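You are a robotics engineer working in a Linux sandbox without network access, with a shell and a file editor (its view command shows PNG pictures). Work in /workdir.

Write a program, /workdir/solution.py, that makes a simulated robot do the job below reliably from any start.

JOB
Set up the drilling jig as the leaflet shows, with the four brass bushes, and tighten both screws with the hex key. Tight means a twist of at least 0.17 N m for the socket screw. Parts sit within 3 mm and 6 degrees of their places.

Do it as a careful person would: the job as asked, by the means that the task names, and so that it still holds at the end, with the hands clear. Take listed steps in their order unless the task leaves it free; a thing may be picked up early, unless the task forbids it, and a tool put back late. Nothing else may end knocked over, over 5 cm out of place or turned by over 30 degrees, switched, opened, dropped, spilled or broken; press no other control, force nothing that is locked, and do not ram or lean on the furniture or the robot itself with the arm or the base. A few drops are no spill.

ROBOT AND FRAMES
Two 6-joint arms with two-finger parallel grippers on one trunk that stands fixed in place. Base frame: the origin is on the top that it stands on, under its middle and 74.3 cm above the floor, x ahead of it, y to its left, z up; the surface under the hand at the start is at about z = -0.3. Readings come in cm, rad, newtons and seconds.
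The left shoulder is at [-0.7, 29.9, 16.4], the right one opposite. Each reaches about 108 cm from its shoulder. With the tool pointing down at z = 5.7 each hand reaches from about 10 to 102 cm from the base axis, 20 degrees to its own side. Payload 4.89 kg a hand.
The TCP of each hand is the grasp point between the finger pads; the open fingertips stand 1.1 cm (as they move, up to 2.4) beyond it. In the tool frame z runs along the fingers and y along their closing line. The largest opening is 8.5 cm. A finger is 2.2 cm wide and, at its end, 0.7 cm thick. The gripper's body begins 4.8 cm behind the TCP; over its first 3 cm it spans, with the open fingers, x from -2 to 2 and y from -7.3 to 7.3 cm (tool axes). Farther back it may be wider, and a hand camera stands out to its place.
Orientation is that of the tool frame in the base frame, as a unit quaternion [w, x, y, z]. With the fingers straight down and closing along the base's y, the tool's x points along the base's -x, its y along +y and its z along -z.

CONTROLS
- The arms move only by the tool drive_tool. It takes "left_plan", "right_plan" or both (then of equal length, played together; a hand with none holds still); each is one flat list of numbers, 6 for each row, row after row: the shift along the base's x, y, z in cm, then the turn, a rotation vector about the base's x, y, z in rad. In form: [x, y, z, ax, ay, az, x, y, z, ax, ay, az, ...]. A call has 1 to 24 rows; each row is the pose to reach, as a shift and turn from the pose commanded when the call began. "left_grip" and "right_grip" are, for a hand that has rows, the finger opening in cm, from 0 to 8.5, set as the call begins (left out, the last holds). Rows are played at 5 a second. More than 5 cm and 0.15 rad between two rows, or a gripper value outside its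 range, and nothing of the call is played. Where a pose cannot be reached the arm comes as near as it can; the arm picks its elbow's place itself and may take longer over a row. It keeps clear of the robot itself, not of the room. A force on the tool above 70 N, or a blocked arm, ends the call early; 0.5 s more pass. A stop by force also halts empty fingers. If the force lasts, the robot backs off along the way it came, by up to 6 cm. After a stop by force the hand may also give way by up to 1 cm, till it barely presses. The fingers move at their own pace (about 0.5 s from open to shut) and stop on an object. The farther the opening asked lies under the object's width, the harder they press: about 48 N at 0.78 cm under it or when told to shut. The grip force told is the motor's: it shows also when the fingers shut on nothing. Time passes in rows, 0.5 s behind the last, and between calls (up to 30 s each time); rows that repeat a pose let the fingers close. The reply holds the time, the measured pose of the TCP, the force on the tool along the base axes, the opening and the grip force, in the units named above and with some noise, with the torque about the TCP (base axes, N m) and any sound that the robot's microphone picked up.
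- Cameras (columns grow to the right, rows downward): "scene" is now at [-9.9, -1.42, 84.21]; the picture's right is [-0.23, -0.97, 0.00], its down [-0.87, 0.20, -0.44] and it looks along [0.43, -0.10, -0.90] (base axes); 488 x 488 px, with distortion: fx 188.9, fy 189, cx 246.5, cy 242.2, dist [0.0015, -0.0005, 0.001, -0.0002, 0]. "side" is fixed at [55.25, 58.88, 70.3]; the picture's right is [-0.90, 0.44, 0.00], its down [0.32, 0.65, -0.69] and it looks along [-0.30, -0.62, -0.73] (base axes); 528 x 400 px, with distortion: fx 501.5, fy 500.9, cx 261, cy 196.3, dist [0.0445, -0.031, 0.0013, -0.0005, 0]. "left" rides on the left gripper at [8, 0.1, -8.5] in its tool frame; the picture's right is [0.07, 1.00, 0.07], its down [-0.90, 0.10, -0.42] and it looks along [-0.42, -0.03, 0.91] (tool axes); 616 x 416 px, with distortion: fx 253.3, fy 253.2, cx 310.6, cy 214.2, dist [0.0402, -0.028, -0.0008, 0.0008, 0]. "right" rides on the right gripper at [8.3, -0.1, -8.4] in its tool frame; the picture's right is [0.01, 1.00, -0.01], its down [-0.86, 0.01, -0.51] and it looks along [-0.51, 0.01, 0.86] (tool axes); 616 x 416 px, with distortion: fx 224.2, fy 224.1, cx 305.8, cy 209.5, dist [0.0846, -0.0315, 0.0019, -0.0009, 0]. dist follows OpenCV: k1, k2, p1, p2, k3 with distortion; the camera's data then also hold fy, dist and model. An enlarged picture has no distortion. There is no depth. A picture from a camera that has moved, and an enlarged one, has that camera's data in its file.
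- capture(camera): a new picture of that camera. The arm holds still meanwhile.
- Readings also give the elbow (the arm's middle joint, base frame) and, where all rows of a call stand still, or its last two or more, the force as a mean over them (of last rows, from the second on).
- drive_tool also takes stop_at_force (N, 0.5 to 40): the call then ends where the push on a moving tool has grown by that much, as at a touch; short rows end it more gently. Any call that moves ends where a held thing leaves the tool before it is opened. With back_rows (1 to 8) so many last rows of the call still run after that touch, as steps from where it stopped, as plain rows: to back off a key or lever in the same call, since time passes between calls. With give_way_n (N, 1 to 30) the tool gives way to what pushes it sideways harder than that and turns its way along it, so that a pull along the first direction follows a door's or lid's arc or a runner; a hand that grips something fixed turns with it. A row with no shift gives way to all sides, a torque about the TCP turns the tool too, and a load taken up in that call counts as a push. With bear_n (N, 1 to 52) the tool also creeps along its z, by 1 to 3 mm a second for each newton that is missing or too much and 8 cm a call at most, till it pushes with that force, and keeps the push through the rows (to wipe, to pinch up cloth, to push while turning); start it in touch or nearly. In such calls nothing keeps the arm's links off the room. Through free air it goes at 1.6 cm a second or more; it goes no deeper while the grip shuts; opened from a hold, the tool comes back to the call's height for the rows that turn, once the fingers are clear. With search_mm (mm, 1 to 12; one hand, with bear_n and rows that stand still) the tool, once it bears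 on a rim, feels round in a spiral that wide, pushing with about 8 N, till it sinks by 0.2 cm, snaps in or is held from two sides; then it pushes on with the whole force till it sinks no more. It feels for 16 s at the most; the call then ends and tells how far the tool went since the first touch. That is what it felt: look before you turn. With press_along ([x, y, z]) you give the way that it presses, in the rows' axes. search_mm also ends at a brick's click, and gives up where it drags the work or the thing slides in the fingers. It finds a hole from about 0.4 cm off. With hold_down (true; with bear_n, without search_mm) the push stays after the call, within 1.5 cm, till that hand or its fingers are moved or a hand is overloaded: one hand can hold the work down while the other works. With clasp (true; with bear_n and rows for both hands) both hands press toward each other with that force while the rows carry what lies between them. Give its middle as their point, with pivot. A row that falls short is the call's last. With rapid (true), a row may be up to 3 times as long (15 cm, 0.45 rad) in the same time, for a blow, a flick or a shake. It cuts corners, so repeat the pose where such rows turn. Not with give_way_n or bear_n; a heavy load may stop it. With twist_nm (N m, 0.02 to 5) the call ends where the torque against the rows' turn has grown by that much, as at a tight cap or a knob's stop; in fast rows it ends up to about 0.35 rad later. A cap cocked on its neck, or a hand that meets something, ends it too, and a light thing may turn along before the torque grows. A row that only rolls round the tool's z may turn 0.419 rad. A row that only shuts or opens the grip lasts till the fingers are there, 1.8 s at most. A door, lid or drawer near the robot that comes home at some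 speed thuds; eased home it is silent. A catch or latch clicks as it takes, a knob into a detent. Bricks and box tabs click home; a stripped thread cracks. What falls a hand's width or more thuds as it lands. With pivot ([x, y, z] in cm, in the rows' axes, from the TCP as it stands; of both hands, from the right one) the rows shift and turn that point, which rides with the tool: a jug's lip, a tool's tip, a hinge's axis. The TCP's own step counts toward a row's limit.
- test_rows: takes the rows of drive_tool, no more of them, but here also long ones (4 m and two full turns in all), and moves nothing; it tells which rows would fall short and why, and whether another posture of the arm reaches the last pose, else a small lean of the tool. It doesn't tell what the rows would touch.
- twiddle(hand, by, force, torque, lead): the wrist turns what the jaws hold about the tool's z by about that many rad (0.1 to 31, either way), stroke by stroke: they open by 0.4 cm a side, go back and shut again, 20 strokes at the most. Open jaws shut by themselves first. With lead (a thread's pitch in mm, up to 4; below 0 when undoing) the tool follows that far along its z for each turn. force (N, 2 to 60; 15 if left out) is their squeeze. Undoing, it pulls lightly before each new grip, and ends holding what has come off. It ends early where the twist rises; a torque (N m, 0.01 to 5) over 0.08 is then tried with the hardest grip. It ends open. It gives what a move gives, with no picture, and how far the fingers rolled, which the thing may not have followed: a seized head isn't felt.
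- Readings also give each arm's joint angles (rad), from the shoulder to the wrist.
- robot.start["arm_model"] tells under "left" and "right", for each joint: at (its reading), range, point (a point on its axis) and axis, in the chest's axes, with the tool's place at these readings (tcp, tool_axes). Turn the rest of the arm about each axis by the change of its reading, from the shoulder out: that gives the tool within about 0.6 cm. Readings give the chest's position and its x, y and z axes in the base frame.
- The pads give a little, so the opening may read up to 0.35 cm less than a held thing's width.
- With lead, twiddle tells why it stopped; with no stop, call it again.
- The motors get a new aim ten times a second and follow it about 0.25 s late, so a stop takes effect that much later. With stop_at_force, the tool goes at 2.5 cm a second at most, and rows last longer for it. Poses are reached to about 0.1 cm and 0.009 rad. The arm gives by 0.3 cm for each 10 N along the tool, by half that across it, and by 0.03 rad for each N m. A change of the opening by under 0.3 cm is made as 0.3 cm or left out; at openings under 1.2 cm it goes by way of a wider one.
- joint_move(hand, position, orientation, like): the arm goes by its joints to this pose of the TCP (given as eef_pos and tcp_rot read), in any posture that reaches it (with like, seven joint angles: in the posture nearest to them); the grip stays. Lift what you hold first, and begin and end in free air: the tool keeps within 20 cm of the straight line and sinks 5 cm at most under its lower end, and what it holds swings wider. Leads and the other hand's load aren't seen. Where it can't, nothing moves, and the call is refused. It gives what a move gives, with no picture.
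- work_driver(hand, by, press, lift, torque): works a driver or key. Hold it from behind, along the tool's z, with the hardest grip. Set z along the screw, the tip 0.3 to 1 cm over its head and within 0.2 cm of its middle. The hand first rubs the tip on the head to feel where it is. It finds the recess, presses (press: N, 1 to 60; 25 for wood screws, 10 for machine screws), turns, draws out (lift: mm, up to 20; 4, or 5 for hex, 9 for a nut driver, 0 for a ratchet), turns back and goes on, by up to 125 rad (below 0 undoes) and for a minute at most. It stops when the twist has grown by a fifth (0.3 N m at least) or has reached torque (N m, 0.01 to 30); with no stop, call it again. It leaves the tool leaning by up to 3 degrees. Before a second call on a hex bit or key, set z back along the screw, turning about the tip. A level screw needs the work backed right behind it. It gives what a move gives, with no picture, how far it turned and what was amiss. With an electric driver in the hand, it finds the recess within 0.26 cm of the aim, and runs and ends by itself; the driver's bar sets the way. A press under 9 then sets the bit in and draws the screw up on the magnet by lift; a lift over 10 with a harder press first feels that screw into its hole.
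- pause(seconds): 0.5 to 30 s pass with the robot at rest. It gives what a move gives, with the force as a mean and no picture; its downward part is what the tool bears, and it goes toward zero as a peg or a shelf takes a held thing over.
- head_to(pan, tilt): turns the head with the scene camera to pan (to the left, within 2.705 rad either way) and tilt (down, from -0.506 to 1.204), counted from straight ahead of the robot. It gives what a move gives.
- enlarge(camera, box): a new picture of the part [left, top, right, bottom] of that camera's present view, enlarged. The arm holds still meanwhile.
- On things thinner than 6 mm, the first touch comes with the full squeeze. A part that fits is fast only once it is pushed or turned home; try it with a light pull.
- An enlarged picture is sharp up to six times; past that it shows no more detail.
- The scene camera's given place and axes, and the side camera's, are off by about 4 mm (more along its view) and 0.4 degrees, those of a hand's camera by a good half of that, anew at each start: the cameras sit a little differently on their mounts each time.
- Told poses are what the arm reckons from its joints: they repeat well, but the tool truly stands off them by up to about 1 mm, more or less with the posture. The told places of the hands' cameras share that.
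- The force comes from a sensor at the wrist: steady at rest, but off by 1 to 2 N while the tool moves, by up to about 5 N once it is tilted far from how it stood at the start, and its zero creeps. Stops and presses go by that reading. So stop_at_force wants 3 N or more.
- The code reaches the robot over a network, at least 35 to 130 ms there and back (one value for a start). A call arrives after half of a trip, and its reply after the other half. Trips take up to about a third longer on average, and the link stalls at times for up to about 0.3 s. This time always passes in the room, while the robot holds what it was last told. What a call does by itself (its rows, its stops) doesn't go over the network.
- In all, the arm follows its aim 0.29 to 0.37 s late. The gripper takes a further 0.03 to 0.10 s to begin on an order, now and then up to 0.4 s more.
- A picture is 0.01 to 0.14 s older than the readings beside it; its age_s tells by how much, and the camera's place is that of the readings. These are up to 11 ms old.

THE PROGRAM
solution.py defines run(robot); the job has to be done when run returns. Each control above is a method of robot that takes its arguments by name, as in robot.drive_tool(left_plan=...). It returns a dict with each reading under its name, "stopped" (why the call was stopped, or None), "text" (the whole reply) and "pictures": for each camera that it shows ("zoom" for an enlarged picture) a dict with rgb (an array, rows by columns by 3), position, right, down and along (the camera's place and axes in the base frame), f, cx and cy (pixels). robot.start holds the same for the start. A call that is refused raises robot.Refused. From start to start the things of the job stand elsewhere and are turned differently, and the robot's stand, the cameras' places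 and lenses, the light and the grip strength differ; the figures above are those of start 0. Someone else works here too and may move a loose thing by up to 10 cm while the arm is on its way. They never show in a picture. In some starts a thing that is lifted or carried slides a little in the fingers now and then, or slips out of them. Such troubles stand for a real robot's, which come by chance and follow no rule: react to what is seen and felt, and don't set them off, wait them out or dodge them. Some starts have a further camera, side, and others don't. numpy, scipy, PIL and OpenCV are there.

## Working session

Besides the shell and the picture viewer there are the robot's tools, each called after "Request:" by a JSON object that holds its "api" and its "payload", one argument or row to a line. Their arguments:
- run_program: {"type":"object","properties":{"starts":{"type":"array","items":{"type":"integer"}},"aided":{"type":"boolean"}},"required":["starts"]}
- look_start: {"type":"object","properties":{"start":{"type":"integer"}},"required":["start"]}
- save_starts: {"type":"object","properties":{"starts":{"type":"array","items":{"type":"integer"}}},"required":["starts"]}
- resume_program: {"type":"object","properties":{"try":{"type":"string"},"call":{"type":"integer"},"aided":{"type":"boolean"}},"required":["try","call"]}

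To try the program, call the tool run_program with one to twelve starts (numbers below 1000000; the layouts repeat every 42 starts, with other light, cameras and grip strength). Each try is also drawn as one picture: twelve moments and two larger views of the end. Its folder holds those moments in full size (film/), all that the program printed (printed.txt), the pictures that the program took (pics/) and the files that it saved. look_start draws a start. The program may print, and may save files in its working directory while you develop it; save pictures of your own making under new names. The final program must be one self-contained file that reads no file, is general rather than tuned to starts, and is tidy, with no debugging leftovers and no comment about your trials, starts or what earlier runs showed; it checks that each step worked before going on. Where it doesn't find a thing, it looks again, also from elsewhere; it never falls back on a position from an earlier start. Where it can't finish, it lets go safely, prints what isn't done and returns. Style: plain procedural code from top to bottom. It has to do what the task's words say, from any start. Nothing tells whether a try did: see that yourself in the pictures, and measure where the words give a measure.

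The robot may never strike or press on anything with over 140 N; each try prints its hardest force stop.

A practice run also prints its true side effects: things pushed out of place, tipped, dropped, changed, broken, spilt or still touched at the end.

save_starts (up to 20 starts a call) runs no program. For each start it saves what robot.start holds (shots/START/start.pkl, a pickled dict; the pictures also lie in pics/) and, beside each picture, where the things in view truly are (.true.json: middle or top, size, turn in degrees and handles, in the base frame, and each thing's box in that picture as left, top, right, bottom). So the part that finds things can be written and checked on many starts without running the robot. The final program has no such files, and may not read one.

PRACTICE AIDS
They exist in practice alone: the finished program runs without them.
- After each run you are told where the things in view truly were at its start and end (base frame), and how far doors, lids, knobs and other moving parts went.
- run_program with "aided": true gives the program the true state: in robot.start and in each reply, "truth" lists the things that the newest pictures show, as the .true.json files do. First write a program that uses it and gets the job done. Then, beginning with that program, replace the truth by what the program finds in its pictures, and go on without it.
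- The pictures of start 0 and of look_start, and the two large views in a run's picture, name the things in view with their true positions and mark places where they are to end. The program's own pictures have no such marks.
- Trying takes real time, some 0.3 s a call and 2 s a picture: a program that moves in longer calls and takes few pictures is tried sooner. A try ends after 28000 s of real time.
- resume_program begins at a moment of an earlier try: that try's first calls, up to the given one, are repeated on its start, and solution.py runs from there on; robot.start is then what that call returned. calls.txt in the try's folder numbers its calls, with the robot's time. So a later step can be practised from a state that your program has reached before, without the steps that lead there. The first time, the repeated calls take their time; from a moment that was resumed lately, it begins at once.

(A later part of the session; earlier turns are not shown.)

```bash
cd /workdir && cat src/e_finding.py src/g_looking.py
```

```text
# ---------------------------------------------------------------- finding things in pictures

# How a thing can lie on a flat top, the usual way first: the height of its middle, and its turn.
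RESTS = {"jig": [(JIG_TOP, 0 * X)], "holder": [(2.0, 0 * X)], "leaflet": [(0.0, 0 * X)], "plate": [(0.6, 0 * X)],
         "fence": [(0.7, 0 * X), (1.6, np.pi / 2 * X)], "stop": [(0.8, 0 * X), (1.1, np.pi / 2 * Y)],
         "screw": [(0.51, 1.47 * Y)], "key": [(0.65, 1.5 * X)],
         "bush": [(0.8, np.pi / 2 * Y), (1.15, 0 * X), (1.15, np.pi * Y)]}
CERTAIN = 0.2
TABLE_BACK = -7


def merit(thing):
    return thing.match * min(thing.seen + 0.5, 1)


def right_colour(thing, view):
    """Checks the colour inside the outline; a loose screw has to be greyer than the table on both sides."""
    inside = thing_balls(thing)
    if thing.kind == "screw" and not thing.seat:
        side = unit(np.cross(thing.T[:3, 2], thing.T[:3, 3] - view.eye))
        tone = sample(view.tone, project(view.lens, view.T, inside[:, None, :3] + np.outer([-0.9, -0.2, -0.1, 0, 0.1, 0.2, 0.9], side)))
        grey = tone[..., 2] - tone[..., 0]
        return np.median(grey[:, 1:-1].mean(1, keepdims=True) - grey[:, [0, -1]], 0).min() > 0.03
    inside = inside[inside[:, 3] == inside[0, 3], :3]
    points = np.vstack([inside + 0.55 * side for side in (X, -X, Y, -Y)])
    red, green, blue = np.median(sample(view.tone, project(view.lens, view.T, points)), 0)
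    return {"plate": blue - red > 0.15, "stop": red - green > 0.3, "fence": abs(red - blue) < 0.35,
            "key": green - blue > 0.35, "bush": red - blue > 0.45 and green - blue > 0.2}.get(thing.kind, True)


def evidence(thing, view):
    """How well a picture bears a thing out: above 0 it is credible, above CERTAIN beyond doubt."""
    coloured = right_colour(thing, view)
    if thing.kind == "screw" and not thing.seat:
        model = new_thing("screw", pose(-thing.T[:3, 3] * (1, 1, 0)) @ thing.T, thing.scale)
        return merit(thing) + likely_blobs(model, view, thing.T[:3, 3], (0, 0), [], 1, [0])[0][0] + 0.2 * coloured - 0.75
    return merit(thing) - {"screw": 0.35, "key": 0.45, "bush": 0.55, "holder": 0.55}.get(thing.kind, 0.6) - (not coloured)


def likeliest(things, view):
    """The thing that a picture bears out best; None if none of them is credible."""
    rated = [(evidence(thing, view), thing) for thing in things if thing]
    return max(((rate + 0.15 * bool(thing.seat), thing) for rate, thing in rated if rate > 0), key=lambda pair: pair[0], default=(0, None))[1]


def reversed_thing(thing):
    return new_thing(thing.kind, stepped(thing.T, np.r_[0 * UP, np.pi * UP]), thing.scale)


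def matches(model, view, centre, half, screens, count=4, size_play=0.0, yaws=None):
    """The poses at which a resting model fits a picture, the best first."""
    shape = SHAPES[model.kind]
    if yaws is None:
        yaws = np.arange(0, 2 * np.pi, min(2 * shape.step / max(solid.half.max() for solid in shape.solids), 0.2))
    found = [fit(new_thing(model.kind, T, model.scale), [view], [0.5, 0.5, 0.05, 0, 0, 0.08], screens, reach=1.5 * shape.step, size_play=size_play)
             for T in likely_places(model, view, centre, half, screens, count, yaws)]
    return sorted(found, key=merit, reverse=True)


def resting(kind, scale, level, way=0):
    height, turn = RESTS[kind][way]
    return new_thing(kind, pose((level + height * scale) * UP, turn), scale)


def apart(things, spacing):
    """Keeps, of things that lie closer together than the spacing, only the first."""
    kept = []
    for thing in things:
        if all(norm(thing.T[:3, 3] - other.T[:3, 3]) > spacing for other in kept):
            kept.append(thing)
    return kept


def seated(kind, seat):
    thing = new_thing(kind, seat_pose(seat), seat.support.scale)
    thing.seat = seat
    return thing


def fit_freely(thing, view, screens):
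    """Fits a thing that may lean on something."""
    for reach in (0.9, 0.4):
        thing = fit(thing, [view], [0.5, 0.5, 0.8, 0.15, 0.15, 0.1], screens, reach=reach)
    return thing


def find_on_table(world, kind, view, centre, half, spare=(), least=0.0):
    """Things of this kind that lie on the table as usual within the given part of a picture, the likeliest first."""
    model, screens = resting(kind, world.scale, world.floor), solids_around(world, *spare) + world.room * (kind == "screw")
    found = matches(model, view, centre, half, screens, (8 if kind == "holder" else 4) * (2 if max(half) > 30 else 1))
    if kind == "screw":
        blobs = [new_thing(kind, T, world.scale) for _, T in likely_blobs(model, view, centre, half, screens, 5, np.arange(32) * np.pi / 16)]
        found += [fit(guess, [view], [0.3, 0.3, 0.05, 0, 0, 0.08], screens, reach=0.25) for guess in blobs + list(map(reversed_thing, blobs))]
    found = [thing for thing in found if thing.T[0, 3] > TABLE_BACK and evidence(thing, view) > least]
    found.sort(key=lambda thing: -evidence(thing, view))
    if kind == "holder":
        found.sort(key=lambda holder: not right_colour(seated("key", *seats_on(holder, "key")), view))
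    return apart(found, 2.5)


def find_in_seat(world, kind, view, seat, spare=()):
    play = [0.12, 0.12, 0.08, 0, 0, 0 if kind in ("screw", "bush") else 0.2 if kind == "key" else 0.01]
    found = fit(seated(kind, seat), [view], play, solids_around(world, *spare), reach=0.25)
    found.seat = seat
    return found


def find(world, kind, view, centre, half, spare=()):
    """The likeliest thing of this kind in part of a picture, however it lies and on whatever; None if there is none."""
    found = find_on_table(world, kind, view, centre, half, spare)[:1]
    if kind != "holder" and not (found and evidence(found[0], view) > CERTAIN):
        screens = solids_around(world, *spare)
        near = [t for t in world.things if t.kind in ("jig", "holder", "plate") and t not in spare and norm(t.T[:3, 3] - centre) < max(half) + 14]
        tops = [(world.floor, centre, half)] + [(t.T[2, 3] + solids_of(t)[0].half[2], t.T[:3, 3], (11, 11)) for t in near]
        for (level, middle, size), way in itertools.product(tops, range(len(RESTS[kind]))):
            guesses = matches(resting(kind, world.scale, level, way), view, middle, size, screens)
            feet = np.array([(*guess.T[:2, 3], level) for guess in guesses])
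            borne = (level == world.floor) | (np.abs(np.min([distance(solid, feet) for solid in screens], 0)) < 0.2)
            found += list(itertools.compress(guesses, borne))
            if kind not in ("screw", "bush"):
                found += [thing for thing in (fit_freely(guess, view, screens) for guess in guesses[:2]) if merit(thing) > merit(guesses[0]) + 0.1]
        found += [find_in_seat(world, kind, view, seat, spare) for t in near for seat in seats_on(t, kind) if not occupant(world, seat)]
    return likeliest([thing for thing in found if thing.T[0, 3] > TABLE_BACK], view)


def table_edge(world, views, heading):
    """A wall along the clearest straight change of colour, looking from the jig in the given direction."""
    best = 0, None
    for turn in np.arange(-0.2, 0.21, 0.02):
        frame = world.jig.T @ pose(-JIG_TOP * UP, (heading + turn) * UP)
        grid = apply(frame, grid_over((55, 0), (32, 45), 0.5)[:, ::4])
        jumps, counts = 0, 20
        for view in views:
            tone = sample(view.tone, project(view.lens, view.T, grid))
            seen = in_sight(view, grid.reshape(-1, 3), solids_around(world), 2).reshape(grid.shape[:2]) & (grid[..., 0] > -5)
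            seen = seen[3:] & seen[:-3]
            jumps = jumps + (np.clip(tone[3:] - tone[:-3], -0.15, 0.15) * seen[..., None]).sum(1)
            counts = counts + seen.sum(1)
        score = norm(jumps - 0.7 * jumps.mean(1, keepdims=True), axis=1) / counts
        spans = apply(inv(frame), grid[:-3, 0])[:, 0] + 0.75
        score[spans < apply(inv(frame), [item.T[:3, 3] for item in world.things + FEET])[:, 0].max() + 4] = 0
        if score.max() >= best[0]:
            best = score.max(), frame @ pose((spans[score.argmax()] + 50) * X)
    return Solid(best[1], np.array([50, 300, 300]), False, 0.0)


def clutter(world, view):
    """Boxes round whatever else stands on the table."""
    grid = grid_over((30, world.jig.T[1, 3]), (32, 110), 0.5)
    slope = np.hypot(*(norm(s, axis=2) for s in view.slopes))
    points = grid.reshape(-1, 3)
    open_table = in_sight(view, points, solids_around(world) + BASE_PLATES, 2) & (np.min([distance(s, points) for s in world.room], 0) > 3)
    marks = (sample(slope, project(view.lens, view.T, grid)) > 0.11) & open_table.reshape(grid.shape[:2])
    marks = cv2.morphologyEx(marks.astype("u1"), cv2.MORPH_CLOSE, np.ones((9, 9)))
    boxes = []
    for contour in cv2.findContours(marks, cv2.RETR_EXTERNAL, cv2.CHAIN_APPROX_SIMPLE)[0]:
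        (j, i), (width, length), angle = cv2.minAreaRect(contour)
        if cv2.contourArea(contour) > 200:
            boxes.append(box(grid[0, 0] + (i / 2, j / 2, 0), (length / 2 + 1, width / 2 + 1, 24), -np.radians(angle) * UP))
    return boxes


# ---------------------------------------------------------------- looking

def scene_view(world, picture):
    robot = MAST + FEET + [solid for arm in world.arms for solid in arm_solids(arm.hand, arm.q)]
    return new_view(picture, screens=robot)


def sharp_picture(world, wide):
    """The middle of the table as one picture, put together from enlarged parts of the scene camera's view."""
    lens, size = wide.lens, np.array(wide.rgb.shape[1::-1])
    corners = np.clip(project(lens, wide.T, world.middle + [(x, y, 0) for x in (-32, 30) for y in (-58, 58)]), 0, size)
    tile = size * max(int(np.ceil(size[0] / 6)), int(lens["f"] * size[0] / 1000)) // size[0]
    count = np.minimum(np.ceil(np.ptp(corners, axis=0) / tile - 0.3), size // tile).astype(int)
    first = np.clip((corners.min(0) + corners.max(0) - count * tile) / 2, 0, size - count * tile).astype(int)
    tiles = [[world.robot.enlarge(camera="scene", box=np.r_[first + tile * (i, j), first + tile * (i + 1, j + 1)].tolist())["pictures"]["zoom"]
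              for i in range(count[0])] for j in range(count[1])]
    return dict(tiles[0][0], rgb=np.vstack([np.hstack([part["rgb"] for part in row]) for row in tiles]))


def hand_view(world, arm, centre=None, radius=99):
    """A picture from a hand's camera, enlarged round the given place."""
    size = np.array(arm.lens["rgb"].shape[1::-1])
    camera = arm.T @ arm.camera
    share = 1 if centre is None else max(2 * radius * arm.lens["f"] / max(apply(inv(camera), centre)[2], 5) / size[1], 1 / 5)
    if share > 0.9:
        picture = world.robot.capture(camera=arm.hand)["pictures"][arm.hand]
    else:
        corner = np.clip(project(arm.lens, camera, centre) - share * size / 2, 0, (1 - share) * size)
        picture = world.robot.enlarge(camera=arm.hand, box=np.r_[corner, corner + share * size].astype(int).tolist())["pictures"]["zoom"]
    return new_view(picture, arm.mount, finger_solids(arm) + MAST + FEET)


def viewpoints(world, arm, targets, span, lean=0.5):
    """Clear postures in which the hand's camera faces a target from about the given distance, and its poses there."""
    turns = Rotation.from_euler("zxy", world.random.uniform(-1, 1, (len(targets), 3)) * [np.pi, lean, lean] + [0, 0, np.pi])
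    poses = np.tile(np.eye(4), (len(targets), 1, 1))
    poses[:, :3, :3] = turns.as_matrix()
    poses[:, :3, 3] = targets - turns.apply(apply(arm.camera, np.outer(span * world.random.uniform(1, 1.3, len(targets)), (0, -0.1, 1))))
    q = joints_for(arm.hand, poses)
    clear = clearance(world, arm, q, tool_balls(arm)) > 3
    return q[clear], poses[clear] @ arm.camera


def good_viewpoints(world, arm, thing, span):
    q, cameras = viewpoints(world, arm, np.tile(thing.T[:3, 3], (500, 1)), span)
    points = thing_balls(thing)[:, :3]
    points = points[::len(points) // 20 + 1] + 0.7 * UP
    screens = solids_around(world, thing) + MAST + FEET
    screens = [solid for solid in screens if distance(solid, thing.T[:3, 3]) < span]
    shown = np.array([1 - hidden(points, camera[:3, 3], screens).mean() for camera in cameras[:120]])
    good = np.flatnonzero(shown > max(0.8 * shown.max(initial=0), 0.3))
    return q[good], cameras[good]


def calibrate(world, arm):
    """Finds how the hand's camera sits on its mount by looking at one large thing from near and far and all sides.

    The first time, this also gives the size of the parts and the height of the table.
    """
    large = [thing for thing in world.things if thing.kind in ("jig", "plate", "fence", "holder")]
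    for thing in sorted(large, key=lambda thing: (not (thing.kind == "plate" and thing.seat), thing is not world.jig)):
        stations = [good_viewpoints(world, arm, thing, span) for span in (32, 16)]
        if min(len(q) for q, _ in stations) >= 8:
            break
    else:
        raise Trouble(f"the {arm.hand} hand reaches nothing to check its camera on")
    first = not any(other.calibrated for other in world.arms)
    screens, views = solids_around(world, thing), []
    arm.mount = np.eye(4)
    for q, cameras in stations * 4:
        change = norm(cameras[:, None, :3, :3] - [view.T[:3, :3] for view in views or [arm]], axis=(2, 3))
        travel(world, arm, q[np.argmax(change.min(1) - 3 * np.maximum(change[:, -1] - 1.3, 0))])
        views.append(hand_view(world, arm, thing.T[:3, 3], 12))
        if len(views) == 1:
            model = resting(thing.kind, world.scale, thing.T[2, 3] - RESTS[thing.kind][0][0] * world.scale)
            found = matches(model, views[0], thing.T[:3, 3], (11, 11), screens, size_play=0.03)[0]
            found.scale = world.scale
        found = fit(found, views, [0.5, 0.5, 0.4 if first else 0.05, 0, 0, 0.03], screens, reach=0.5, size_play=0.02 * first, mount_play=1)
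        arm.mount = arm.mount @ found.mount
        for view in views:
            view.T = view.T @ found.mount
            view.eye = view.T[:3, 3]
    log("   cal", brief(found), "%.4f" % found.scale, step_between(np.eye(4), arm.mount) * [1, 1, 1, 57, 57, 57])
    if found.match < 0.5:
        raise Trouble(f"the {arm.hand} camera's pictures don't agree")
    thing.T, arm.calibrated = found.T, True
    if first:
        floor = found.T[2, 3] - RESTS[thing.kind][0][0] * found.scale
        for other in world.things:
            if other.kind != "leaflet":
                other.T, other.scale = other.T if other is thing else raised(other.T, floor - world.floor), found.scale
        world.scale, world.floor = found.scale, floor


def make_ready(world, arm):
    park(world, *(other for other in world.arms if other is not arm))
    world.arms.sort(key=lambda other: other is not arm)
    if not arm.calibrated:
        calibrate(world, arm)


def look_at(world, thing, span=20):
    """Brings a hand's camera to where it sees the thing well, and tells which arm that is."""
    for arm in world.arms:
        q, _ = good_viewpoints(world, arm, thing, span)
        if len(q) >= 3:
            make_ready(world, arm)
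            travel(world, arm, q[np.argmin(norm((q - arm.q) * JOINT_LEVERS, axis=1))])
            return arm
    raise Trouble(f"no hand can look at the {thing.kind}")


def move_thing(world, thing, T):
    thing.T = T
    for other in world.things:
        if other.seat and other.seat.support is thing and thing.kind == "holder":
            other.T = seat_pose(other.seat)


def add_thing(world, thing):
    world.things.append(thing)
    world.room[2:] = [solid for solid in world.room[2:] if distance(solid, thing.T[:3, 3]) > -1 or solid.half[:2].max() > extent(thing) + 2]
    if thing.kind == "holder" and not any(other.kind == "key" for other in world.things):
        world.things.append(seated("key", *seats_on(thing, "key")))
    return thing


def forget(world, thing):
    world.last_seen[thing.kind] = thing.T[:3, 3]
    world.things = [other for other in world.things if other is not thing and not (other.seat and other.seat.support is thing)]


def refresh(world, view, things):
    """Checks in a picture that loose things are still where they were, and follows those that have been moved."""
    for thing in things:
        found = fit(thing, [view], [0.3, 0.3, 0.03, 0, 0, 0.05], solids_around(world, thing), reach=0.25)
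        if found.seen < 0.45 or norm(thing.T[:3, 3] - view.eye) > 38:
            continue
        if evidence(found, view) < CERTAIN:
            found = likeliest([found, find(world, thing.kind, view, thing.T[:3, 3], (12, 12), [thing])], view)
        if found:
            twin = SHAPES[thing.kind].turns == 2 and found.T[:3, 0] @ thing.T[:3, 0] < 0
            move_thing(world, thing, found.T @ spin(np.pi * twin))
            thing.seat = found.seat
        else:
            forget(world, thing)


def loose_things(world, *kinds):
    held = [arm.held for arm in world.arms]
    return [t for t in world.things if t.kind not in ("jig", "leaflet") and not t.seat and t not in held and (not kinds or t.kind in kinds)]


def search_by_hand(world, kind, looks):
    """Goes over the table with the hands' cameras, first where the scene camera can't see."""
    cells = grid_over(world.middle, (34, 66), 3).reshape(-1, 3) + (world.floor + 0.5) * UP
    screens = solids_around(world) + MAST + FEET + world.room
    cells = cells[np.min([distance(solid, cells) for solid in screens], 0) > 1]
    behind_leaflet = hidden(cells, world.overview.eye, [s for t in world.things if t.kind == "leaflet" for s in solids_of(t)])
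    unseen = ~in_sight(world.overview, cells, solids_around(world), 1.5) & ~behind_leaflet
    doubt = np.where(unseen, 1, 0.06) * np.exp(-(norm(cells - world.jig.T[:3, 3], axis=1) / 55) ** 4)
    if kind in world.last_seen:
        doubt += 5 * np.exp(-(norm((cells - world.last_seen.pop(kind))[:, :2], axis=1) / 12) ** 2)
    for _ in range(looks):
        options = []
        for rank, arm in enumerate(world.arms):
            q, cameras = viewpoints(world, arm, world.random.choice(cells, 200, p=doubt / doubt.sum()), 30)
            for posture, camera in zip(q[:25], cameras):
                pixels = project(arm.lens, camera, cells)
                shown = np.all(np.abs(pixels - (arm.lens["cx"], arm.lens["cy"] - 0.1 * arm.lens["f"])) < np.array([0.55, 0.33]) * arm.lens["f"], 1)
                shown[shown] = ~hidden(cells[shown], camera[:3, 3], screens, 0.5) & (norm(cells[shown] - camera[:3, 3], axis=1) < 45)
                options.append((doubt[shown].sum() / (1 + rank), arm, posture, shown))
        _, arm, posture, shown = max(options, key=lambda option: option[0])
        make_ready(world, arm)
        travel(world, arm, posture)
        view = hand_view(world, arm, apply(arm.T @ arm.camera, (0, -3, 30)), 14 if kind in ("screw", "bush", "stop") else 99)
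        found = find(world, kind, view, cells[shown].mean(0), (26, 26))
        if found:
            view = hand_view(world, arm, found.T[:3, 3], extent(found) + 3)
            found = find(world, kind, view, found.T[:3, 3], (3, 3))
        if found and evidence(found, view) > CERTAIN / 2:
            return found
        doubt[shown] *= 0.03
    raise Trouble(f"no {kind} is to be seen")


def survey(world):
    """Finds the leaflets, the jig, the loose things and the walls with the scene camera."""
    at_start = scene_view(world, world.robot.start["pictures"]["scene"])
    for arm in world.arms:
        fold_up(world, arm)
    wide = scene_view(world, world.robot.capture(camera="scene")["pictures"]["scene"])
    world.middle = np.array([28, wide.eye[1] - wide.T[1, 2] * wide.eye[2] / wide.T[2, 2], 0])
    boards = [board for scale in (0.98, 1.04, 1.1) for board in
              matches(resting("leaflet", scale, world.floor), wide, world.middle + (28, 25, 0), (25, 85), [], 4, 0.03, np.arange(-2.2, -0.9, 0.06))]
    world.things = apart([board for board in sorted(boards, key=merit, reverse=True) if merit(board) > 0.7], 30)
    world.overview = scene_view(world, sharp_picture(world, wide))
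    world.jig = max((jig for scale in (0.945, 1, 1.055) for jig in
                     matches(resting("jig", scale, world.floor), world.overview, world.middle, (24, 48), solids_around(world), 4, 0.03)), key=merit)
    if evidence(world.jig, world.overview) < 0:
        raise Trouble("the jig is not to be seen")
    world.scale = world.jig.scale
    world.things.append(world.jig)
    for kind in ("holder", "plate", "fence", "stop"):
        for thing in (find_on_table(world, kind, world.overview, world.middle, (32, 64))
                      or find_on_table(world, kind, at_start, world.middle, (32, 64)))[:1]:
            add_thing(world, thing)
    world.room = [table_edge(world, [wide, at_start], heading) for heading in (0, np.pi / 2)]
    world.room += clutter(world, wide)
    world.things += find_on_table(world, "screw", world.overview, world.middle, (32, 64), least=CERTAIN)[:2]
```

```bash
cd /workdir && cat src/h_grasps.py src/i_handling.py
```

```text
# ---------------------------------------------------------------- planning grasps

# point: what comes between the pads. reach: how far below it the fingers go. cost: how much worse than the best grip.
Grip = namedtuple("Grip", "point axis width reach cost")

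ALL_ROUND = [apply(spin(a), Y) for a in np.arange(6) * np.pi / 6]
GRIPS = {
    "fence": [Grip(x * X, Y, 3.2, 0.42, abs(x) / 3) for x in range(-8, 9, 2)],
    "plate": [Grip(x * X, Y, 5.6, 0.38, abs(x) / 3) for x in range(-6, 7, 2)],
    "stop": [Grip(y * Y, X, 2.2, 0.5, abs(y) / 3) for y in (0, -1.4, 1.4)] + [Grip(0 * X, Y, 5.6, 0.5, 0.6)],
    "screw": [Grip(1.7 * UP, axis, 1.3, 0.5, 0) for axis in ALL_ROUND],
    "bush": [Grip(0.7 * UP, axis, 1.6, 0.45, 0) for axis in ALL_ROUND],
    "key": [Grip(4.5 * UP, Y, 2.0, 2.2, 0)],
}

# Further grips, for things that have fallen into a corner or lean on something.
RESCUE_GRIPS = {
    "fence": [Grip(x * X, Y, 3.2, -0.15, 1) for x in (-8, -4, 0, 4, 8)]
             + [Grip(x * X + y * Y, UP, 1.4, 0.6, abs(x) / 6) for x in (-9, -4, 0, 4, 9) for y in (-1, 1)],
    "plate": [Grip(x * X, Y, 5.6, -0.15, 1) for x in (-7, -3, 0, 3, 7)]
             + [Grip(x * X + y * Y, UP, 1.2, 0.7, abs(x) / 6) for x in (-7, -4, 0, 4, 7) for y in (-2.1, 0, 2.1)],
    "stop": [Grip(0 * X, X, 2.2, -0.2, 1), Grip(0 * X, Y, 5.6, -0.2, 1)] + [Grip(y * Y, UP, 1.6, 0.4, 1) for y in (-2, 0, 2)],
    "screw": [Grip(z * UP, axis, 0.8, 0.3, 1) for z in (-1.6, -0.7) for axis in ALL_ROUND],
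    "bush": [Grip(0 * UP, UP, 2.3, 0.3, 1)],
    "key": [Grip(4.5 * UP, X, 7.2, 0.6, 1), Grip(0.5 * UP, X, 0.66, 0.3, 2)],
}


def grasps(thing, grip, tilts, up):
    """Tool poses that take a thing by this grip, leaning from up by each of the tilts about the closing line."""
    poses = []
    for y in np.outer((1, -1), thing.T[:3, :3] @ grip.axis):
        for tilt in tilts if abs(y[2]) < 0.9 else ():
            z = apply(pose(turn=tilt * y), unit((y @ up) * y - up))
            x = np.cross(y, z)
            reach = grip.reach * thing.scale
            from_edge = min(1.1, 0.5 * reach / (abs(np.sin(tilt)) + 1e-6))
            from_tip = (reach - from_edge * abs(np.sin(tilt))) / np.cos(tilt)
            T = pose(apply(thing.T, grip.point * thing.scale) + np.sign(x[2]) * (1.1 - from_edge) * x
                     - (fingertip(grip.width * thing.scale) - from_tip) * z)
            T[:3, :3] = np.c_[x, y, z]
            poses.append(T)
    return np.reshape(poses, (-1, 4, 4))


def backed(T, share=1.0):
    """The poses from which the tool comes in to, and leaves, the given ones."""
    T = np.array(T)
    T[..., :3, 3] += share * (2 * UP - 5.5 * T[..., :3, 2])
    return T


def seatings(kind, seat):
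    """All the poses in which a thing sits properly in a seat; on the table, also those from which it tips into them."""
    count = 24 if kind in ("screw", "bush") or seat.support.kind == "plate" else 1
    turns = [spin(2 * np.pi * k / count) for k in range(count)] + [pose(turn=np.pi * axis) for axis in (X, Y, UP) if kind in ("fence", "stop")]
    if seat.support.kind == "table" and kind in ("fence", "plate", "stop"):
        half = SHAPES[kind].solids[0].half
        turns += [pose(np.median(half) * abs(np.sin(lean)) * UP, lean * np.eye(3)[half.argmax()]) @ T for lean in (-0.8, 0.8) for T in turns]
    return seat_pose(seat) @ np.array(turns)


def letting_go(thing, seat):
    """Where the fingers let go: they would meet the plate before a screw is down, so it slides the last of the way."""
    early = 0.6 if seat.support.kind == "table" else 1.3 * (thing.kind == "screw")
    return Seat(seat.support, tuple(seat.place + early * seat.support.T[2, :3]), max(seat.depth - early, 0))


def pose_costs(world, arm, thing, poses, opening, rise):
    """How awkward it is to work with the fingers at each of these poses; infinite where it can't be done."""
    balls = hand_balls(opening)
    q = joints_for(arm.hand, poses)
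    gap = np.where(poses[:, 2, 2] < -0.34, clearance(world, arm, q, balls, [thing], True), -9)
    for way, close in ((backed(poses, 0.2), True), (backed(poses), False), (raised(poses, rise + 4), False)):
        open_ = gap > 0
        gap[open_] = np.minimum(gap[open_], clearance(world, arm, joints_for(arm.hand, way[open_]), balls, [thing], close))
    near_limit = np.maximum(0.3 - np.minimum(q - JOINT_LOW, JOINT_HIGH - q), 0).sum(1)
    return np.where(gap > 0, 4 * np.exp(-np.abs(gap) / 0.7) + 3 * near_limit + 1.2 * np.arccos(np.clip(-poses[:, 2, 2], -1, 1)) ** 2, np.inf)


def best_seating(world, arm, thing, held, width, seat):
    """The cheapest way to bring a thing, held in the given way, into a seat: its cost and the tool's pose."""
    poses = seatings(thing.kind, seat) @ inv(held)
    costs = pose_costs(world, arm, thing, poses, width + 0.6, seat.depth)
    above = clearance(world, arm, joints_for(arm.hand, raised(poses, seat.depth + 4)), load_balls(thing, held), [thing])
    costs[above < 0.3] = np.inf
    return costs.min(), poses[costs.argmin()]


def grasp_options(world, thing, grips, tilts, up):
    options = []
    for rank, arm in enumerate(world.arms):
        for grip, room in itertools.product(grips, (1.4, 0.6)):
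            poses = grasps(thing, grip, tilts, up)
            width = grip.width * thing.scale
            opening = min(width + room, 8.5)
            costs = pose_costs(world, arm, thing, poses, opening, thing.seat.depth if thing.seat else 0)
            costs += grip.cost + 0.8 * rank + 0.3 / room + 0.5 * np.abs(poses[:, 2, :2]).sum(1) + 0.05 * world.random.random(len(poses))
            options += [SimpleNamespace(cost=cost, arm=arm, held=inv(T) @ thing.T, width=width, opening=opening)
                        for cost, T in zip(costs, poses) if np.isfinite(cost)]
    return sorted(options, key=lambda option: option.cost)


def choose_grasp(world, thing, seats):
    """The arm and grasp with which a thing can best be taken and brought to the seats; None if there is none."""
    if thing.kind in ("screw", "bush"):
        thing.T = thing.T @ spin(np.arctan2(-thing.T[2, 1], 1e-6 - thing.T[2, 0]))
    driving = thing.kind == "key" and seats[0].support.kind == "plate"
    tilts, up = ([0], thing.T[:3, 2]) if driving else (np.arange(-8, 9) * 0.15, UP)
    best, best_cost = None, np.inf
    for grips in (GRIPS[thing.kind], RESCUE_GRIPS[thing.kind]):
        for option in grasp_options(world, thing, grips, tilts, up):
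            if option.cost + 0.4 * len(seats) > best_cost:
                break
            option.total = option.cost + 1.5 * sum(best_seating(world, option.arm, thing, option.held, option.width, seat)[0] for seat in seats)
            if option.total < best_cost:
                best, best_cost = option, option.total
        if best_cost < 4 or seats[0].support.kind not in ("table", "holder"):
            break
    return best


def extent(thing):
    return norm(thing_balls(thing)[:, :3] - thing.T[:3, 3], axis=1).max() + 1.5


def free_stands(world, thing):
    return [seat for holder in loose_things(world, "holder") for seat in seats_on(holder, thing.kind) if not occupant(world, seat)]


def table_seats(world, thing, ways):
    """Free places on the table where a thing can be laid down in the given ways, the best first."""
    cells = grid_over((34, world.jig.T[1, 3]), (18, 40), 3).reshape(-1, 3) + world.floor * UP
    solids = solids_around(world, thing) + MAST + FEET + BASE_PLATES + world.room
    room = np.min([distance(solid, cells) for solid in solids], 0) - extent(thing)
    stretch = np.min([np.abs(norm(cells - SHOULDER * MIRROR[arm.hand], axis=1) - 55) + 10 * rank for rank, arm in enumerate(world.arms)], 0)
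    order = np.argsort(stretch / 4 - np.minimum(room, 11))
    spots = [new_thing("table", pose(cell), 1) for cell in cells[order][(room > 0)[order] & in_sight(world.overview, cells[order], solids)]]
    return [Seat(new_thing("table", spot.T @ spin(yaw) @ resting(thing.kind, thing.scale, 0, way).T, 1), (0, 0, 0), 0)
            for spot in apart(spots, 10)[:4] for way in ways for yaw in np.arange(8) * np.pi / 4]


def halfway_seat(world, thing, seats, to_beat):
    """A place to which a thing can be brought, and from which it can be grasped well."""
    actual, best = (thing.T, thing.seat), None
    for spot in free_stands(world, thing) + table_seats(world, thing, [0]):
        thing.T, thing.seat = seat_pose(spot), spot
        onward = choose_grasp(world, thing, seats)
        thing.T, thing.seat = actual
        there = onward and onward.total < to_beat and choose_grasp(world, thing, [letting_go(thing, spot)])
        if there and there.total + onward.total < to_beat:
            best, to_beat = spot, there.total + onward.total
            if to_beat < there.cost + 3:
                break
    return best


# ---------------------------------------------------------------- picking and placing

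def inspect(world, arm, thing):
    """Looks at a thing and its neighbours from where the hand is, and corrects their poses."""
    refresh(world, hand_view(world, arm), [other for other in loose_things(world) if norm(other.T[:3, 3] - thing.T[:3, 3]) < 20])
    if thing in world.things:
        view, screens = hand_view(world, arm, thing.T[:3, 3], extent(thing) + 1), solids_around(world, thing)
        guesses = [thing] + [reversed_thing(thing)] * (thing.kind == "screw")
        play = [0.3, 0.3, 0.05, 0, 0, 0 if thing.kind == "bush" and thing.seat else 0.1]
        found = max((fit(guess, [view], play, screens, reach=reach) for guess in guesses for reach in (0.15, 0.3, 0.5)), key=merit)
        if thing.kind not in ("screw", "bush") and not thing.seat:
            leaning = fit_freely(found, view, screens)
            found = leaning if merit(leaning) > merit(found) + 0.1 else found
        log("    inspect", brief(found), "%.2f" % evidence(found, view))
        if evidence(found, view) > -0.1 * (thing.kind == "screw"):
            thing.T = found.T
            return
        forget(world, thing)
    raise Trouble(f"the {thing.kind} is not where it was seen")


def measure_grip(world, arm, view=None):
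    """Sees how the thing lies in the fingers."""
    thing = arm.held
    if arm.opening < 0.3:
        raise Trouble(f"the {thing.kind} is not in the fingers")
    view = view or hand_view(world, arm, thing.T[:3, 3], extent(thing))
    frame = arm.T @ pose((fingertip(arm.opening) - 0.5) * UP)
    best = None
    for turn, slide in itertools.product((0, 0.12, -0.12, 0.25, -0.25), (0, 0.35, 0.7, 1.05, -0.35)):
        guess = new_thing(thing.kind, raised(frame @ pose(turn=turn * Y) @ inv(frame) @ thing.T, -slide), thing.scale)
        found = fit(guess, [view], [0.1, 0.05, 0.1, 0.01, 0.05, 0.01], solids_around(world, thing), frame, reach=0.25)
        if not best or found.match > best.match + 0.04:
            best = found
        if best.match > (0.65 if thing.kind == "screw" else 0.82):
            break
    if best.match < 0.3:
        raise Trouble(f"the {thing.kind} lies badly in the fingers")
    thing.T, arm.grip = best.T, inv(arm.T) @ best.T
    return best


def pick(world, thing, seats):
    """Takes a thing so that it can be brought to the seats, and tells which arm holds it."""
    for _ in range(4):
        plan = choose_grasp(world, thing, seats)
        if not plan:
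            raise Trouble(f"there is no way to grasp the {thing.kind}")
        arm = plan.arm
        make_ready(world, arm)
        set_fingers(world, arm, plan.opening)
        travel(world, arm, joints_for(arm.hand, backed(thing.T @ inv(plan.held)))[0])
        inspect(world, arm, thing)
        tool = thing.T @ inv(plan.held)
        off = step_between(arm.T, backed(tool))
        if norm(off[:3]) < 2 and norm(off[3:]) < 0.3 and pose_costs(world, arm, thing, tool[None], plan.opening, 0)[0] < plan.cost + 0.5:
            break
    else:
        raise Trouble(f"the {thing.kind} does not lie still")
    shift_to(world, arm, backed(tool, 0.45))
    arrived = feel_to(world, arm, tool, 6, 0.3)
    if norm(arm.T[:3, 3] - tool[:3, 3]) > 0.35:
        raise Trouble(f"the fingers met something beside the {thing.kind}")
    if arrived and thing.kind == "screw":
        feel_to(world, arm, raised(tool, -0.35), 4, 0.08)
        log("    deeper", arm.T[2, 3] - tool[2, 3])
    set_fingers(world, arm, 0)
    if abs(arm.opening - plan.width + 0.1) > 0.3:
        set_fingers(world, arm, plan.opening)
        raise Trouble(f"the fingers missed the {thing.kind}")
    rise = thing.seat.depth if thing.seat else 0
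    arm.held, arm.grip, thing.seat = thing, inv(arm.T) @ thing.T, None
    if not feel_to(world, arm, raised(arm.aim, rise + 4), 40):
        raise Trouble(f"the {thing.kind} did not come up")
    measure_grip(world, arm)
    return arm


def aligned(thing, seat):
    """The pose in the seat that is nearest to how a thing is turned now."""
    poses = seatings(thing.kind, seat)
    T = poses[np.argmax((poses[:, :3, :3] * thing.T[:3, :3]).sum((1, 2)))]
    return T @ spin(step_between(T, thing.T)[5]) if len(poses) > 4 else T


def carry_to(world, arm, seat):
    """Brings the held thing well above a seat, and gives the tool's pose for setting it in."""
    cost, tool = best_seating(world, arm, arm.held, arm.grip, arm.opening, seat)
    if np.isinf(cost):
        raise Trouble(f"the {arm.held.kind} can't be brought to its place as it is held")
    if norm(step_between(arm.T, tool)[[0, 1, 3, 4, 5]]) > 0.6:
        travel(world, arm, joints_for(arm.hand, raised(tool, seat.depth + 4))[0])
    return tool


def line_up(world, arm, seat):
    """Brings the held thing just above a seat, seeing both in one picture."""
    thing, support = arm.held, seat.support
    carry_to(world, arm, seat)
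    measure_grip(world, arm)
    if support in loose_things(world):
        refresh(world, hand_view(world, arm), [support])
        if support not in world.things:
            raise Trouble(f"the {support.kind} is not where it was seen")
        carry_to(world, arm, seat)
    for gap in (1.5, 0.4, 0.4, 0.4):
        shift_to(world, arm, raised(aligned(thing, seat), seat.depth + gap) @ inv(arm.grip))
        view = hand_view(world, arm, seat_pose(seat)[:3, 3] + (seat.depth - 5 * (thing.kind == "key")) * UP, extent(thing) + 1)
        measure_grip(world, arm, view)
        found = fit(support, [view], [0.15, 0.15, 0.08, 0, 0, 0.01], solids_around(world, support), reach=0.3)
        if found.match < 0.4:
            raise Trouble(f"the {support.kind} is not where it was seen")
        move_thing(world, support, found.T)
        off = step_between(thing.T, aligned(thing, seat))
        log("   off", off * [1, 1, 1, 57, 57, 57], brief(found))
        if gap < 1 and norm(off[:2]) < 0.12 and norm(off[3:]) < 0.025:
            break
    shift_to(world, arm, raised(aligned(thing, seat), seat.depth + 0.3) @ inv(arm.grip))


def lower(world, arm, seat):
    """Slides the held thing down into its seat, feeling for the way in where it catches; tells whether it is down."""
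    thing, bottom = arm.held, seat_pose(seat)[2, 3]
    feel_to(world, arm, raised(aligned(thing, seat), -0.4) @ inv(arm.grip), 6, 0.2)
    for _ in range(3):
        gap = thing.T[2, 3] - bottom
        log("   gap", gap)
        if gap < 0.2:
            break
        drive(world, arm, [arm.aim] * 5, bear_n=12, search_mm=3, press_along=[0, 0, -1])
        feel_to(world, arm, raised(arm.T, min(bottom - 0.4 - thing.T[2, 3], 0)), 10, 0.2)
        if thing.T[2, 3] - bottom > gap - 0.15:
            break
    log("   gap end", thing.T[2, 3] - bottom)
    return thing.T[2, 3] - bottom < 0.3


def release(world, arm):
    arm.held = None
    set_fingers(world, arm, arm.opening + 0.65)
    shift_to(world, arm, backed(arm.T))


def confirm(world, arm, thing, seat):
    """Looks whether a thing sits in its seat."""
    view = hand_view(world, arm, seat_pose(seat)[:3, 3], extent(thing) + 2)
    found = find_in_seat(world, thing.kind, view, seat, [thing])
    off = step_between(seat_pose(seat), found.T)
    log("   confirm", brief(found), off)
    if evidence(found, view) < 0 or abs(off[2]) > 0.25:
        forget(world, thing)
        raise Trouble(f"the {thing.kind} is not seen in its place")
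    thing.T, thing.seat = found.T, seat


def put(world, arm, seat):
    """Sets the held thing into a seat or down on the table, and lets go."""
    thing = arm.held
    if seat.support.kind == "table":
        feel_to(world, arm, raised(carry_to(world, arm, letting_go(thing, seat)), -1.3), 5, 0.25)
        return release(world, arm)
    for _ in range(3):
        line_up(world, arm, letting_go(thing, seat))
        if lower(world, arm, letting_go(thing, seat)):
            release(world, arm)
            return confirm(world, arm, thing, seat)
        feel_to(world, arm, raised(arm.T, seat_pose(seat)[2, 3] + seat.depth + 3 - thing.T[2, 3]), 40)
    raise Trouble(f"the {thing.kind} does not go in")


def fetch(world, thing, seats):
    """Picks a thing up; if it lies awkwardly, it is first put somewhere better."""
    seats = [letting_go(thing, seat) for seat in seats]
    plan = choose_grasp(world, thing, seats)
    if not plan or plan.total > 4 + len(seats):
        inspect(world, look_at(world, thing), thing)
        plan = choose_grasp(world, thing, seats)
    if not plan or plan.total > 4 + len(seats):
        spot = halfway_seat(world, thing, seats, plan.total - 1.5 if plan else np.inf)
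        if spot:
            put(world, pick(world, thing, [letting_go(thing, spot)]), spot)
    return pick(world, thing, seats)
```

```bash
cd /workdir && cat src/z_run.py dev.py ed.py sm.sh lg.sh kt.py; cat exp/e8.py
```

```text
# ---------------------------------------------------------------- the job

# In N m. The job asks for 0.17; the margin covers the wrist sensor's error.
WORKING_TWIST, SURE_TWIST = 0.3, 0.22


def take_stock(world, holder):
    """Sees what the holder's seats have in them, and tells the brass bushes from the others."""
    arm = look_at(world, holder, 24)
    refresh(world, hand_view(world, arm), [holder])
    if holder not in world.things:
        raise Trouble("the holder is not where it was seen")
    view = hand_view(world, arm, holder.T[:3, 3] + 2 * UP, 11)
    refresh(world, view, [holder])
    for kind in ("key", "bush"):
        for seat in seats_on(holder, kind):
            found = find_in_seat(world, kind, view, seat)
            log("   stock", brief(found))
            if not occupant(world, seat) and merit(found) > 0.45 and (kind == "bush" or right_colour(found, view)):
                found.kind = kind if right_colour(found, view) else "other bush"
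                world.things.append(found)


def spare_things(world, kind):
    return [thing for thing in world.things if thing.kind == kind and (kind == "key" or not thing.seat or thing.seat.support.kind == "holder")]


def locate(world, kind):
    """A thing of this kind that has not been built in yet, or else the one that a search turns up."""
    if kind in world.last_seen:
        with contextlib.suppress(Trouble):
            return add_thing(world, search_by_hand(world, kind, 5))
    for _ in range(2 * (kind in ("bush", "key"))):
        if not spare_things(world, kind):
            take_stock(world, locate(world, "holder"))
    known = spare_things(world, kind)
    return min(known, key=lambda thing: bool(thing.seat)) if known else add_thing(world, search_by_hand(world, kind, 14))


def free_hand(world):
    """Leaves the working hand empty and in free air; what it still holds goes back to its stand or on the table."""
    arm = world.arms[0]
    drive(world, arm, [arm.T])
    if arm.held and arm.opening < 0.3:
        forget(world, arm.held)
        arm.held = None
    if arm.T[2, 3] < 25 and clearance(world, arm, arm.q[None], tool_balls(arm))[0] < 1.5:
        feel_to(world, arm, raised(arm.T, 5) if arm.held else backed(arm.T), 25)
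    if arm.held:
        spots = free_stands(world, arm.held) + table_seats(world, arm.held, range(len(RESTS[arm.held.kind])))
        put(world, arm, next((s for s in spots if best_seating(world, arm, arm.held, arm.grip, arm.opening, s)[0] < 5), spots[0]))


def persist(world, step, *arguments):
    """Repeats a step of the job till it works."""
    for attempt in range(8):
        try:
            if attempt:
                free_hand(world)
            return step(world, *arguments)
        except (Trouble, world.robot.Refused) as trouble:
            last = str(trouble)
            log("TROUBLE", last)
    raise Trouble(last)


def install(world, kind, seat):
    while not occupant(world, seat):
        arm = world.arms[0]
        if arm.held:
            put(world, arm, seat)
        else:
            thing = locate(world, kind)
            if thing in spare_things(world, kind) and not occupant(world, seat):
                fetch(world, thing, [seat])
    return occupant(world, seat)


def held_straight(arm):
    """Tells whether the key still lies along the tool's axis and deep enough between the pads."""
    tip, handle = apply(arm.grip, np.outer((-5.6, 4.5), arm.held.scale * UP))
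    return max(norm(tip[:2]), norm(handle[:2])) < 0.3 and handle[2] < 1.3


def tighten(world, seat):
    """Turns a screw with the key till it is down on the plate and takes the twist."""
    firm_stops = 0
    for _ in range(6):
        arm = world.arms[0] if world.arms[0].held else fetch(world, locate(world, "key"), [seat])
        line_up(world, arm, seat)
        if not held_straight(arm):
            raise Trouble("the key lies askew in the fingers")
        reply = read(world, world.robot.work_driver(hand=arm.hand, by=40, press=10, lift=5, torque=WORKING_TWIST))
        arm.aim, at_stop = arm.T, arm.T
        firm = "twist" in str(reply["stopped"]) and abs(reply[arm.hand + "_torque"][2]) > SURE_TWIST
        if firm:
            drive(world, arm, [arm.T @ spin(-0.1)] * 2)
        if not feel_to(world, arm, raised(arm.T, 2.5), 30):
            raise Trouble("the key did not come out of the screw")
        measure_grip(world, arm)
        firm_stops += firm
        log("   depth", (at_stop @ arm.grip)[2, 3] - seat_pose(seat)[2, 3], arm.grip[:3, 3], arm.grip[0, 2])
        if firm and (firm_stops > 1 or (at_stop @ arm.grip)[2, 3] < seat_pose(seat)[2, 3] - 0.2):
            return
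    raise Trouble("the screw does not come tight")


def check_over(world, plate):
    """Looks at the parts that nothing holds down, and tells whether all of them are still in their places."""
    parts = [occupant(world, seat) for seat in seats_on(world.jig, "stop") + seats_on(plate, "bush")]
    for part in filter(None, parts):
        arm = look_at(world, part, 16)
        with contextlib.suppress(Trouble):
            confirm(world, arm, part, part.seat)
    return all(part in world.things for part in parts)


def get_bearings(world):
    world.arms.sort(key=lambda arm: abs(norm(world.jig.T[:3, 3] - SHOULDER * MIRROR[arm.hand]) - 50))
    make_ready(world, world.arms[0])
    locate(world, "bush")


def put_key_back(world):
    install(world, "key", *seats_on(locate(world, "holder"), "key"))


def new_world(robot):
    arms = [SimpleNamespace(hand=hand, lens=robot.start["pictures"][hand], mount=np.eye(4), calibrated=False, held=None, trail=[])
            for hand in HANDS]
    world = SimpleNamespace(robot=robot, arms=arms, things=[], room=[], floor=-0.4, scale=1.0, last_seen={}, random=np.random.default_rng(0))
    read(world, robot.start)
    for arm in arms:
        arm.aim, arm.camera = arm.T, inv(arm.T) @ camera_pose(arm.lens)
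    return world
def run(robot):
    world = new_world(robot)
    to_do = ["fence", "stop", "plate", "screws", "tightening", "key back in its holder", "bushes"]
    try:
        survey(world)
        persist(world, get_bearings)
        for kind in ("fence", "stop"):
            persist(world, install, kind, *seats_on(world.jig, kind))
            to_do.remove(kind)
        plate = persist(world, install, "plate", *seats_on(world.jig, "plate"))
        to_do.remove("plate")
        for seat in seats_on(plate, "screw"):
            persist(world, install, "screw", seat)
        to_do.remove("screws")
        for seat in seats_on(plate, "key"):
            persist(world, tighten, seat)
        to_do.remove("tightening")
        persist(world, put_key_back)
        to_do.remove("key back in its holder")
        for _ in range(4):
            persist(world, install, "stop", *seats_on(world.jig, "stop"))
            for seat in seats_on(plate, "bush"):
                persist(world, install, "bush", seat)
            if persist(world, check_over, plate):
                break
        else:
            raise Trouble("a bush or the stop is not seen in its place")
        print("The jig is set up and both screws are tight.")
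    except (Trouble, robot.Refused) as trouble:
        print(f"Not done: {', '.join(to_do)} ({trouble}).")
    try:
        persist(world, free_hand)
        persist(world, park, *world.arms)
    except Trouble as trouble:
        print(f"The arms are not folded away ({trouble}).")


# ======== development wrapper (not part of the final program)
import pickle, time, traceback
np.set_printoptions(suppress=True,precision=2,linewidth=220)
G=globals(); NPIC=[0]; CALLS=[0]; W=[None]
def brief(a):
    if isinstance(a,SimpleNamespace):
        if hasattr(a,'kind'): return f"<{a.kind} {a.T[:3,3]} yaw {np.degrees(np.arctan2(a.T[1,0],a.T[0,0])):.1f} tilt {np.degrees(np.arccos(np.clip(a.T[2,2],-1,1))):.1f}"+(f" m{a.match:.2f} s{a.seen:.2f}" if hasattr(a,'match') else '')+">"
        return f'plan({a.arm.hand} {a.cost:.2f} {a.total:.2f} zin{a.held[2,:3]})' if hasattr(a,'total') else getattr(a,'hand','')
    if isinstance(a,Seat): return f"seat({a.support.kind},{seat_pose(a)[:3,3]})"
    if isinstance(a,(list,tuple)): return '['+' '.join(brief(x) for x in a[:4])+']'
    if isinstance(a,np.ndarray): return f"{a[:3,3]}z{a[:3,2]}" if a.shape==(4,4) else str(a) if a.size<8 else 'arr'
    if isinstance(a,float): return f'{a:.2f}'
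    return '' if isinstance(a,dict) else str(a)[:40]
def log(*a): print(f'[{CALLS[0]}]',*a,file=open('log.txt','a'))
def traced(name):
    if name not in G: return
    f=G[name]
    def g(*a,**k):
        try: r=f(*a,**k)
        except Trouble as e: log(name,*[brief(x) for x in a],'TROUBLE',str(e)[:200]); raise
        log(name,*[brief(x) for x in a],'->',brief(r)); return r
    g.__name__=name; G[name]=g
class Spy:
    def __init__(s,r): s.r=r; s.start=r.start; s.Refused=r.Refused; s.truth=[]
    def __getattr__(s,n):
        def f(**k):
            r=getattr(s.r,n)(**k); CALLS[0]+=1
            if r.get('pictures'): NPIC[0]+=1; s.truth=r.get('truth',[])
            extra={a:b for a,b in r.items() if a not in s.start and 'stopped in' not in a and 'allow a turn' not in a and 'mean force' not in a}
            if n in('work_driver','twiddle') or (n=='drive_tool' and (r['stopped'] or 'bear_n' in k)):
                h=k.get('hand') or ('left' if 'left_plan' in k else 'right')
                log('  *',n,{a:b for a,b in k.items() if 'plan' not in a},'t',r['t'],(r['stopped'] or '').split('; the commanded')[0].replace('the force on the tool changed by as much as was asked','touch'),extra,r[h+'_eef_pos'],'F',r[h+'_contact_force'],'M',r[h+'_torque'],r[h+'_opening'])
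            return r
        return f
def overlay(view,things,name):
    im=view.rgb.copy()
    for t in things:
        p,_=outline(t,view.eye,.1)
        for u in project(view.lens,view.T,apply(t.T,p*t.scale)): cv2.circle(im,(int(round(u[0])),int(round(u[1]))),0,(0,255,0),-1)
    cv2.imwrite(f'v{CALLS[0]:03d}_{name}.png',im[...,::-1])
def save_world(world,name):
    d=dict(vars(world)); d['robot']=None; o=d.get('overview')
    if o: d['overview']=SimpleNamespace(**{k:v for k,v in vars(o).items() if k not in('tone','slopes')})
    P=pickle.Pickler(open(name+'.pkl','wb')); P.dispatch_table={Solid:lambda s:(SimpleNamespace,(),s._asdict()),Seat:lambda s:(SimpleNamespace,(),s._asdict())}; P.dump(SimpleNamespace(**d))
def load_world(robot,path):
    w=pickle.load(open(path,'rb')); w.robot=robot; read(w,robot.start)
    for a in w.arms: a.aim=a.T; a.trail=getattr(a,'trail',[])
    return w
_hv=hand_view
def hand_view(world,arm,*a,**k):
    v=_hv(world,arm,*a,**k)
    pickle.dump(dict(lens=v.lens,mount=arm.mount,arm={k:getattr(arm,k) for k in('hand','T','opening')},things=[(t.kind,t.T,t.scale,t is arm.held) for t in world.things],floor=world.floor,truth=world.robot.truth),open(f'v{CALLS[0]:03d}.pkl','wb'))
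    return v
_cg=choose_grasp
def choose_grasp(*a):
    r=_cg(*a)
    if traceback.extract_stack()[-2].name=='pick': log('  grasp',brief(a[1]),brief(r))
    return r
for n in 'find look_at search_by_hand forget pick measure_grip put tighten install halfway_seat free_hand'.split(): traced(n)
_run=run; _persist=persist
def persist(world,step,*a):
    save_world(world,f'w{CALLS[0]}'); log('==',step.__name__,*[x for x in a if isinstance(x,str)]); return _persist(world,step,*a)
def run2(robot): _run(Spy(robot))
def run(robot):
    try: run2(robot)
    except Exception: log(traceback.format_exc()); print("CRASH")
def resume(robot):
    best=None
    import glob
    for p in glob.glob('/workdir/runs/*/w*.pkl'):
        if p.split('/')[-2][:3] not in RUNS: continue
        w=pickle.load(open(p,'rb'))
        d=sum(norm(a.T[:3,3]-robot.start[a.hand+'_eef_pos']) for a in w.arms)
        if not best or d<best[0]: best=d,p
    CALLS[0]=int(best[1].split('/w')[-1][:-4]); log('resume',best)
    return load_world(robot,best[1])
def sub(p,*pairs):
    p=[f for f in __import__('glob').glob('/workdir/src/'+p+'*')+['/workdir/'+p]][0]
    s=open(p).read()
    for a,b in zip(pairs[::2],pairs[1::2]):
        assert s.count(a)==1,(p,a,s.count(a))
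        s=s.replace(a,b)
    open(p,'w').write(s)
def redef(name,new):
    import glob,re
    for p in glob.glob('/workdir/src/*.py'):
        s=open(p).read(); m=re.search(r'^def '+name+r'\(.*?(\n\n\n|\Z)',s,re.S|re.M)
        if m: open(p,'w').write(s[:m.start()]+(new.strip('\n')+('\n\n\n' if m.group(1) else '\n') if new else '')+s[m.end():]); return
    raise KeyError(name)
#!/bin/bash
for d in /workdir/runs/$1*; do echo "# $(basename $d)"; grep -a "^\[[0-9]*\] \(TROUBLE\|==\|Traceback\)\|work_driver\|left the tool.*F \[" $d/log.txt | sed "s/ *\* work_driver.*} t [0-9.]*/ WD/; s/{'turned': \([-0-9.]*\).*/\1/; s/the twist has grown/TIGHT/; s/the bit has found no recess/NOREC/; s/ *\* drive_tool.*left the tool.*/ SLIP/; s/stopped in row.*hand)://; s/== //; s/install //; s/TROUBLE/!/" | cut -c1-60 | tr -d '[' | tr ']\n' ':;' | sed 's/  */ /g' | cut -c1-1100; echo; done
#!/bin/bash
# lg.sh run from to [pattern-to-drop]
awk -F'[][]' -v a=$2 -v b=$3 '/^\[/{k=($2>=a&&$2<=b)} k' /workdir/runs/$1/log.txt | grep -v "colour\|stock" | grep -v "${4:-@@@}" | sed "s/{'hand.*0.3}//; s/stopped in row//; s/drive_tool//; s/'stop_at_force': //; s/  */ /g" | cut -c1-${W:-170}
from lib import *
run,kind,a,b=sys.argv[1:5]
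for f in sorted(glob.glob(f'runs/{run}/v*.pkl')):
    n=int(f.split('/v')[-1][:-4])
    if int(a)<=n<=int(b):
        d=pickle.load(open(f,'rb')); A=d['arm']['T']
        c=[t for t in d['truth'] if NAMES.get(t['name'])==kind]
        if c: t=min(c,key=lambda t:norm(t['centre']-A[:3,3])); print(n,t['centre'],t['yaw'],t['tilt'],'in tool',apply(inv(A),t['centre']),'tool tilt %.1f'%np.degrees(np.arccos(-A[2,2])),d['arm']['opening'])
RUNS=['024']
def run2(robot):
    robot=Spy(robot); w=resume(robot)
    screws=[t for t in w.things if t.kind=='screw']
    seats=[seats_on(s,'key')[0] for s in screws]
    arm=fetch(w,locate(w,'key'),seats)
    for seat in seats:
        for k in range(4):
            line_up(w,arm,seat)
            if not k: save_world(w,f'w{CALLS[0]}')
            log('tip in tool',apply(arm.grip,-5.6*w.scale*UP),arm.q)
            r=read(w,robot.work_driver(hand=arm.hand,by=40,press=10,lift=5,torque=0.3)); arm.aim=arm.T
            hand_view(w,arm,seat.support.T[:3,3]+2*UP,3)
            shift_to(w,arm,raised(arm.T,2))
            if 'twist' in (r['stopped'] or ''): break
```

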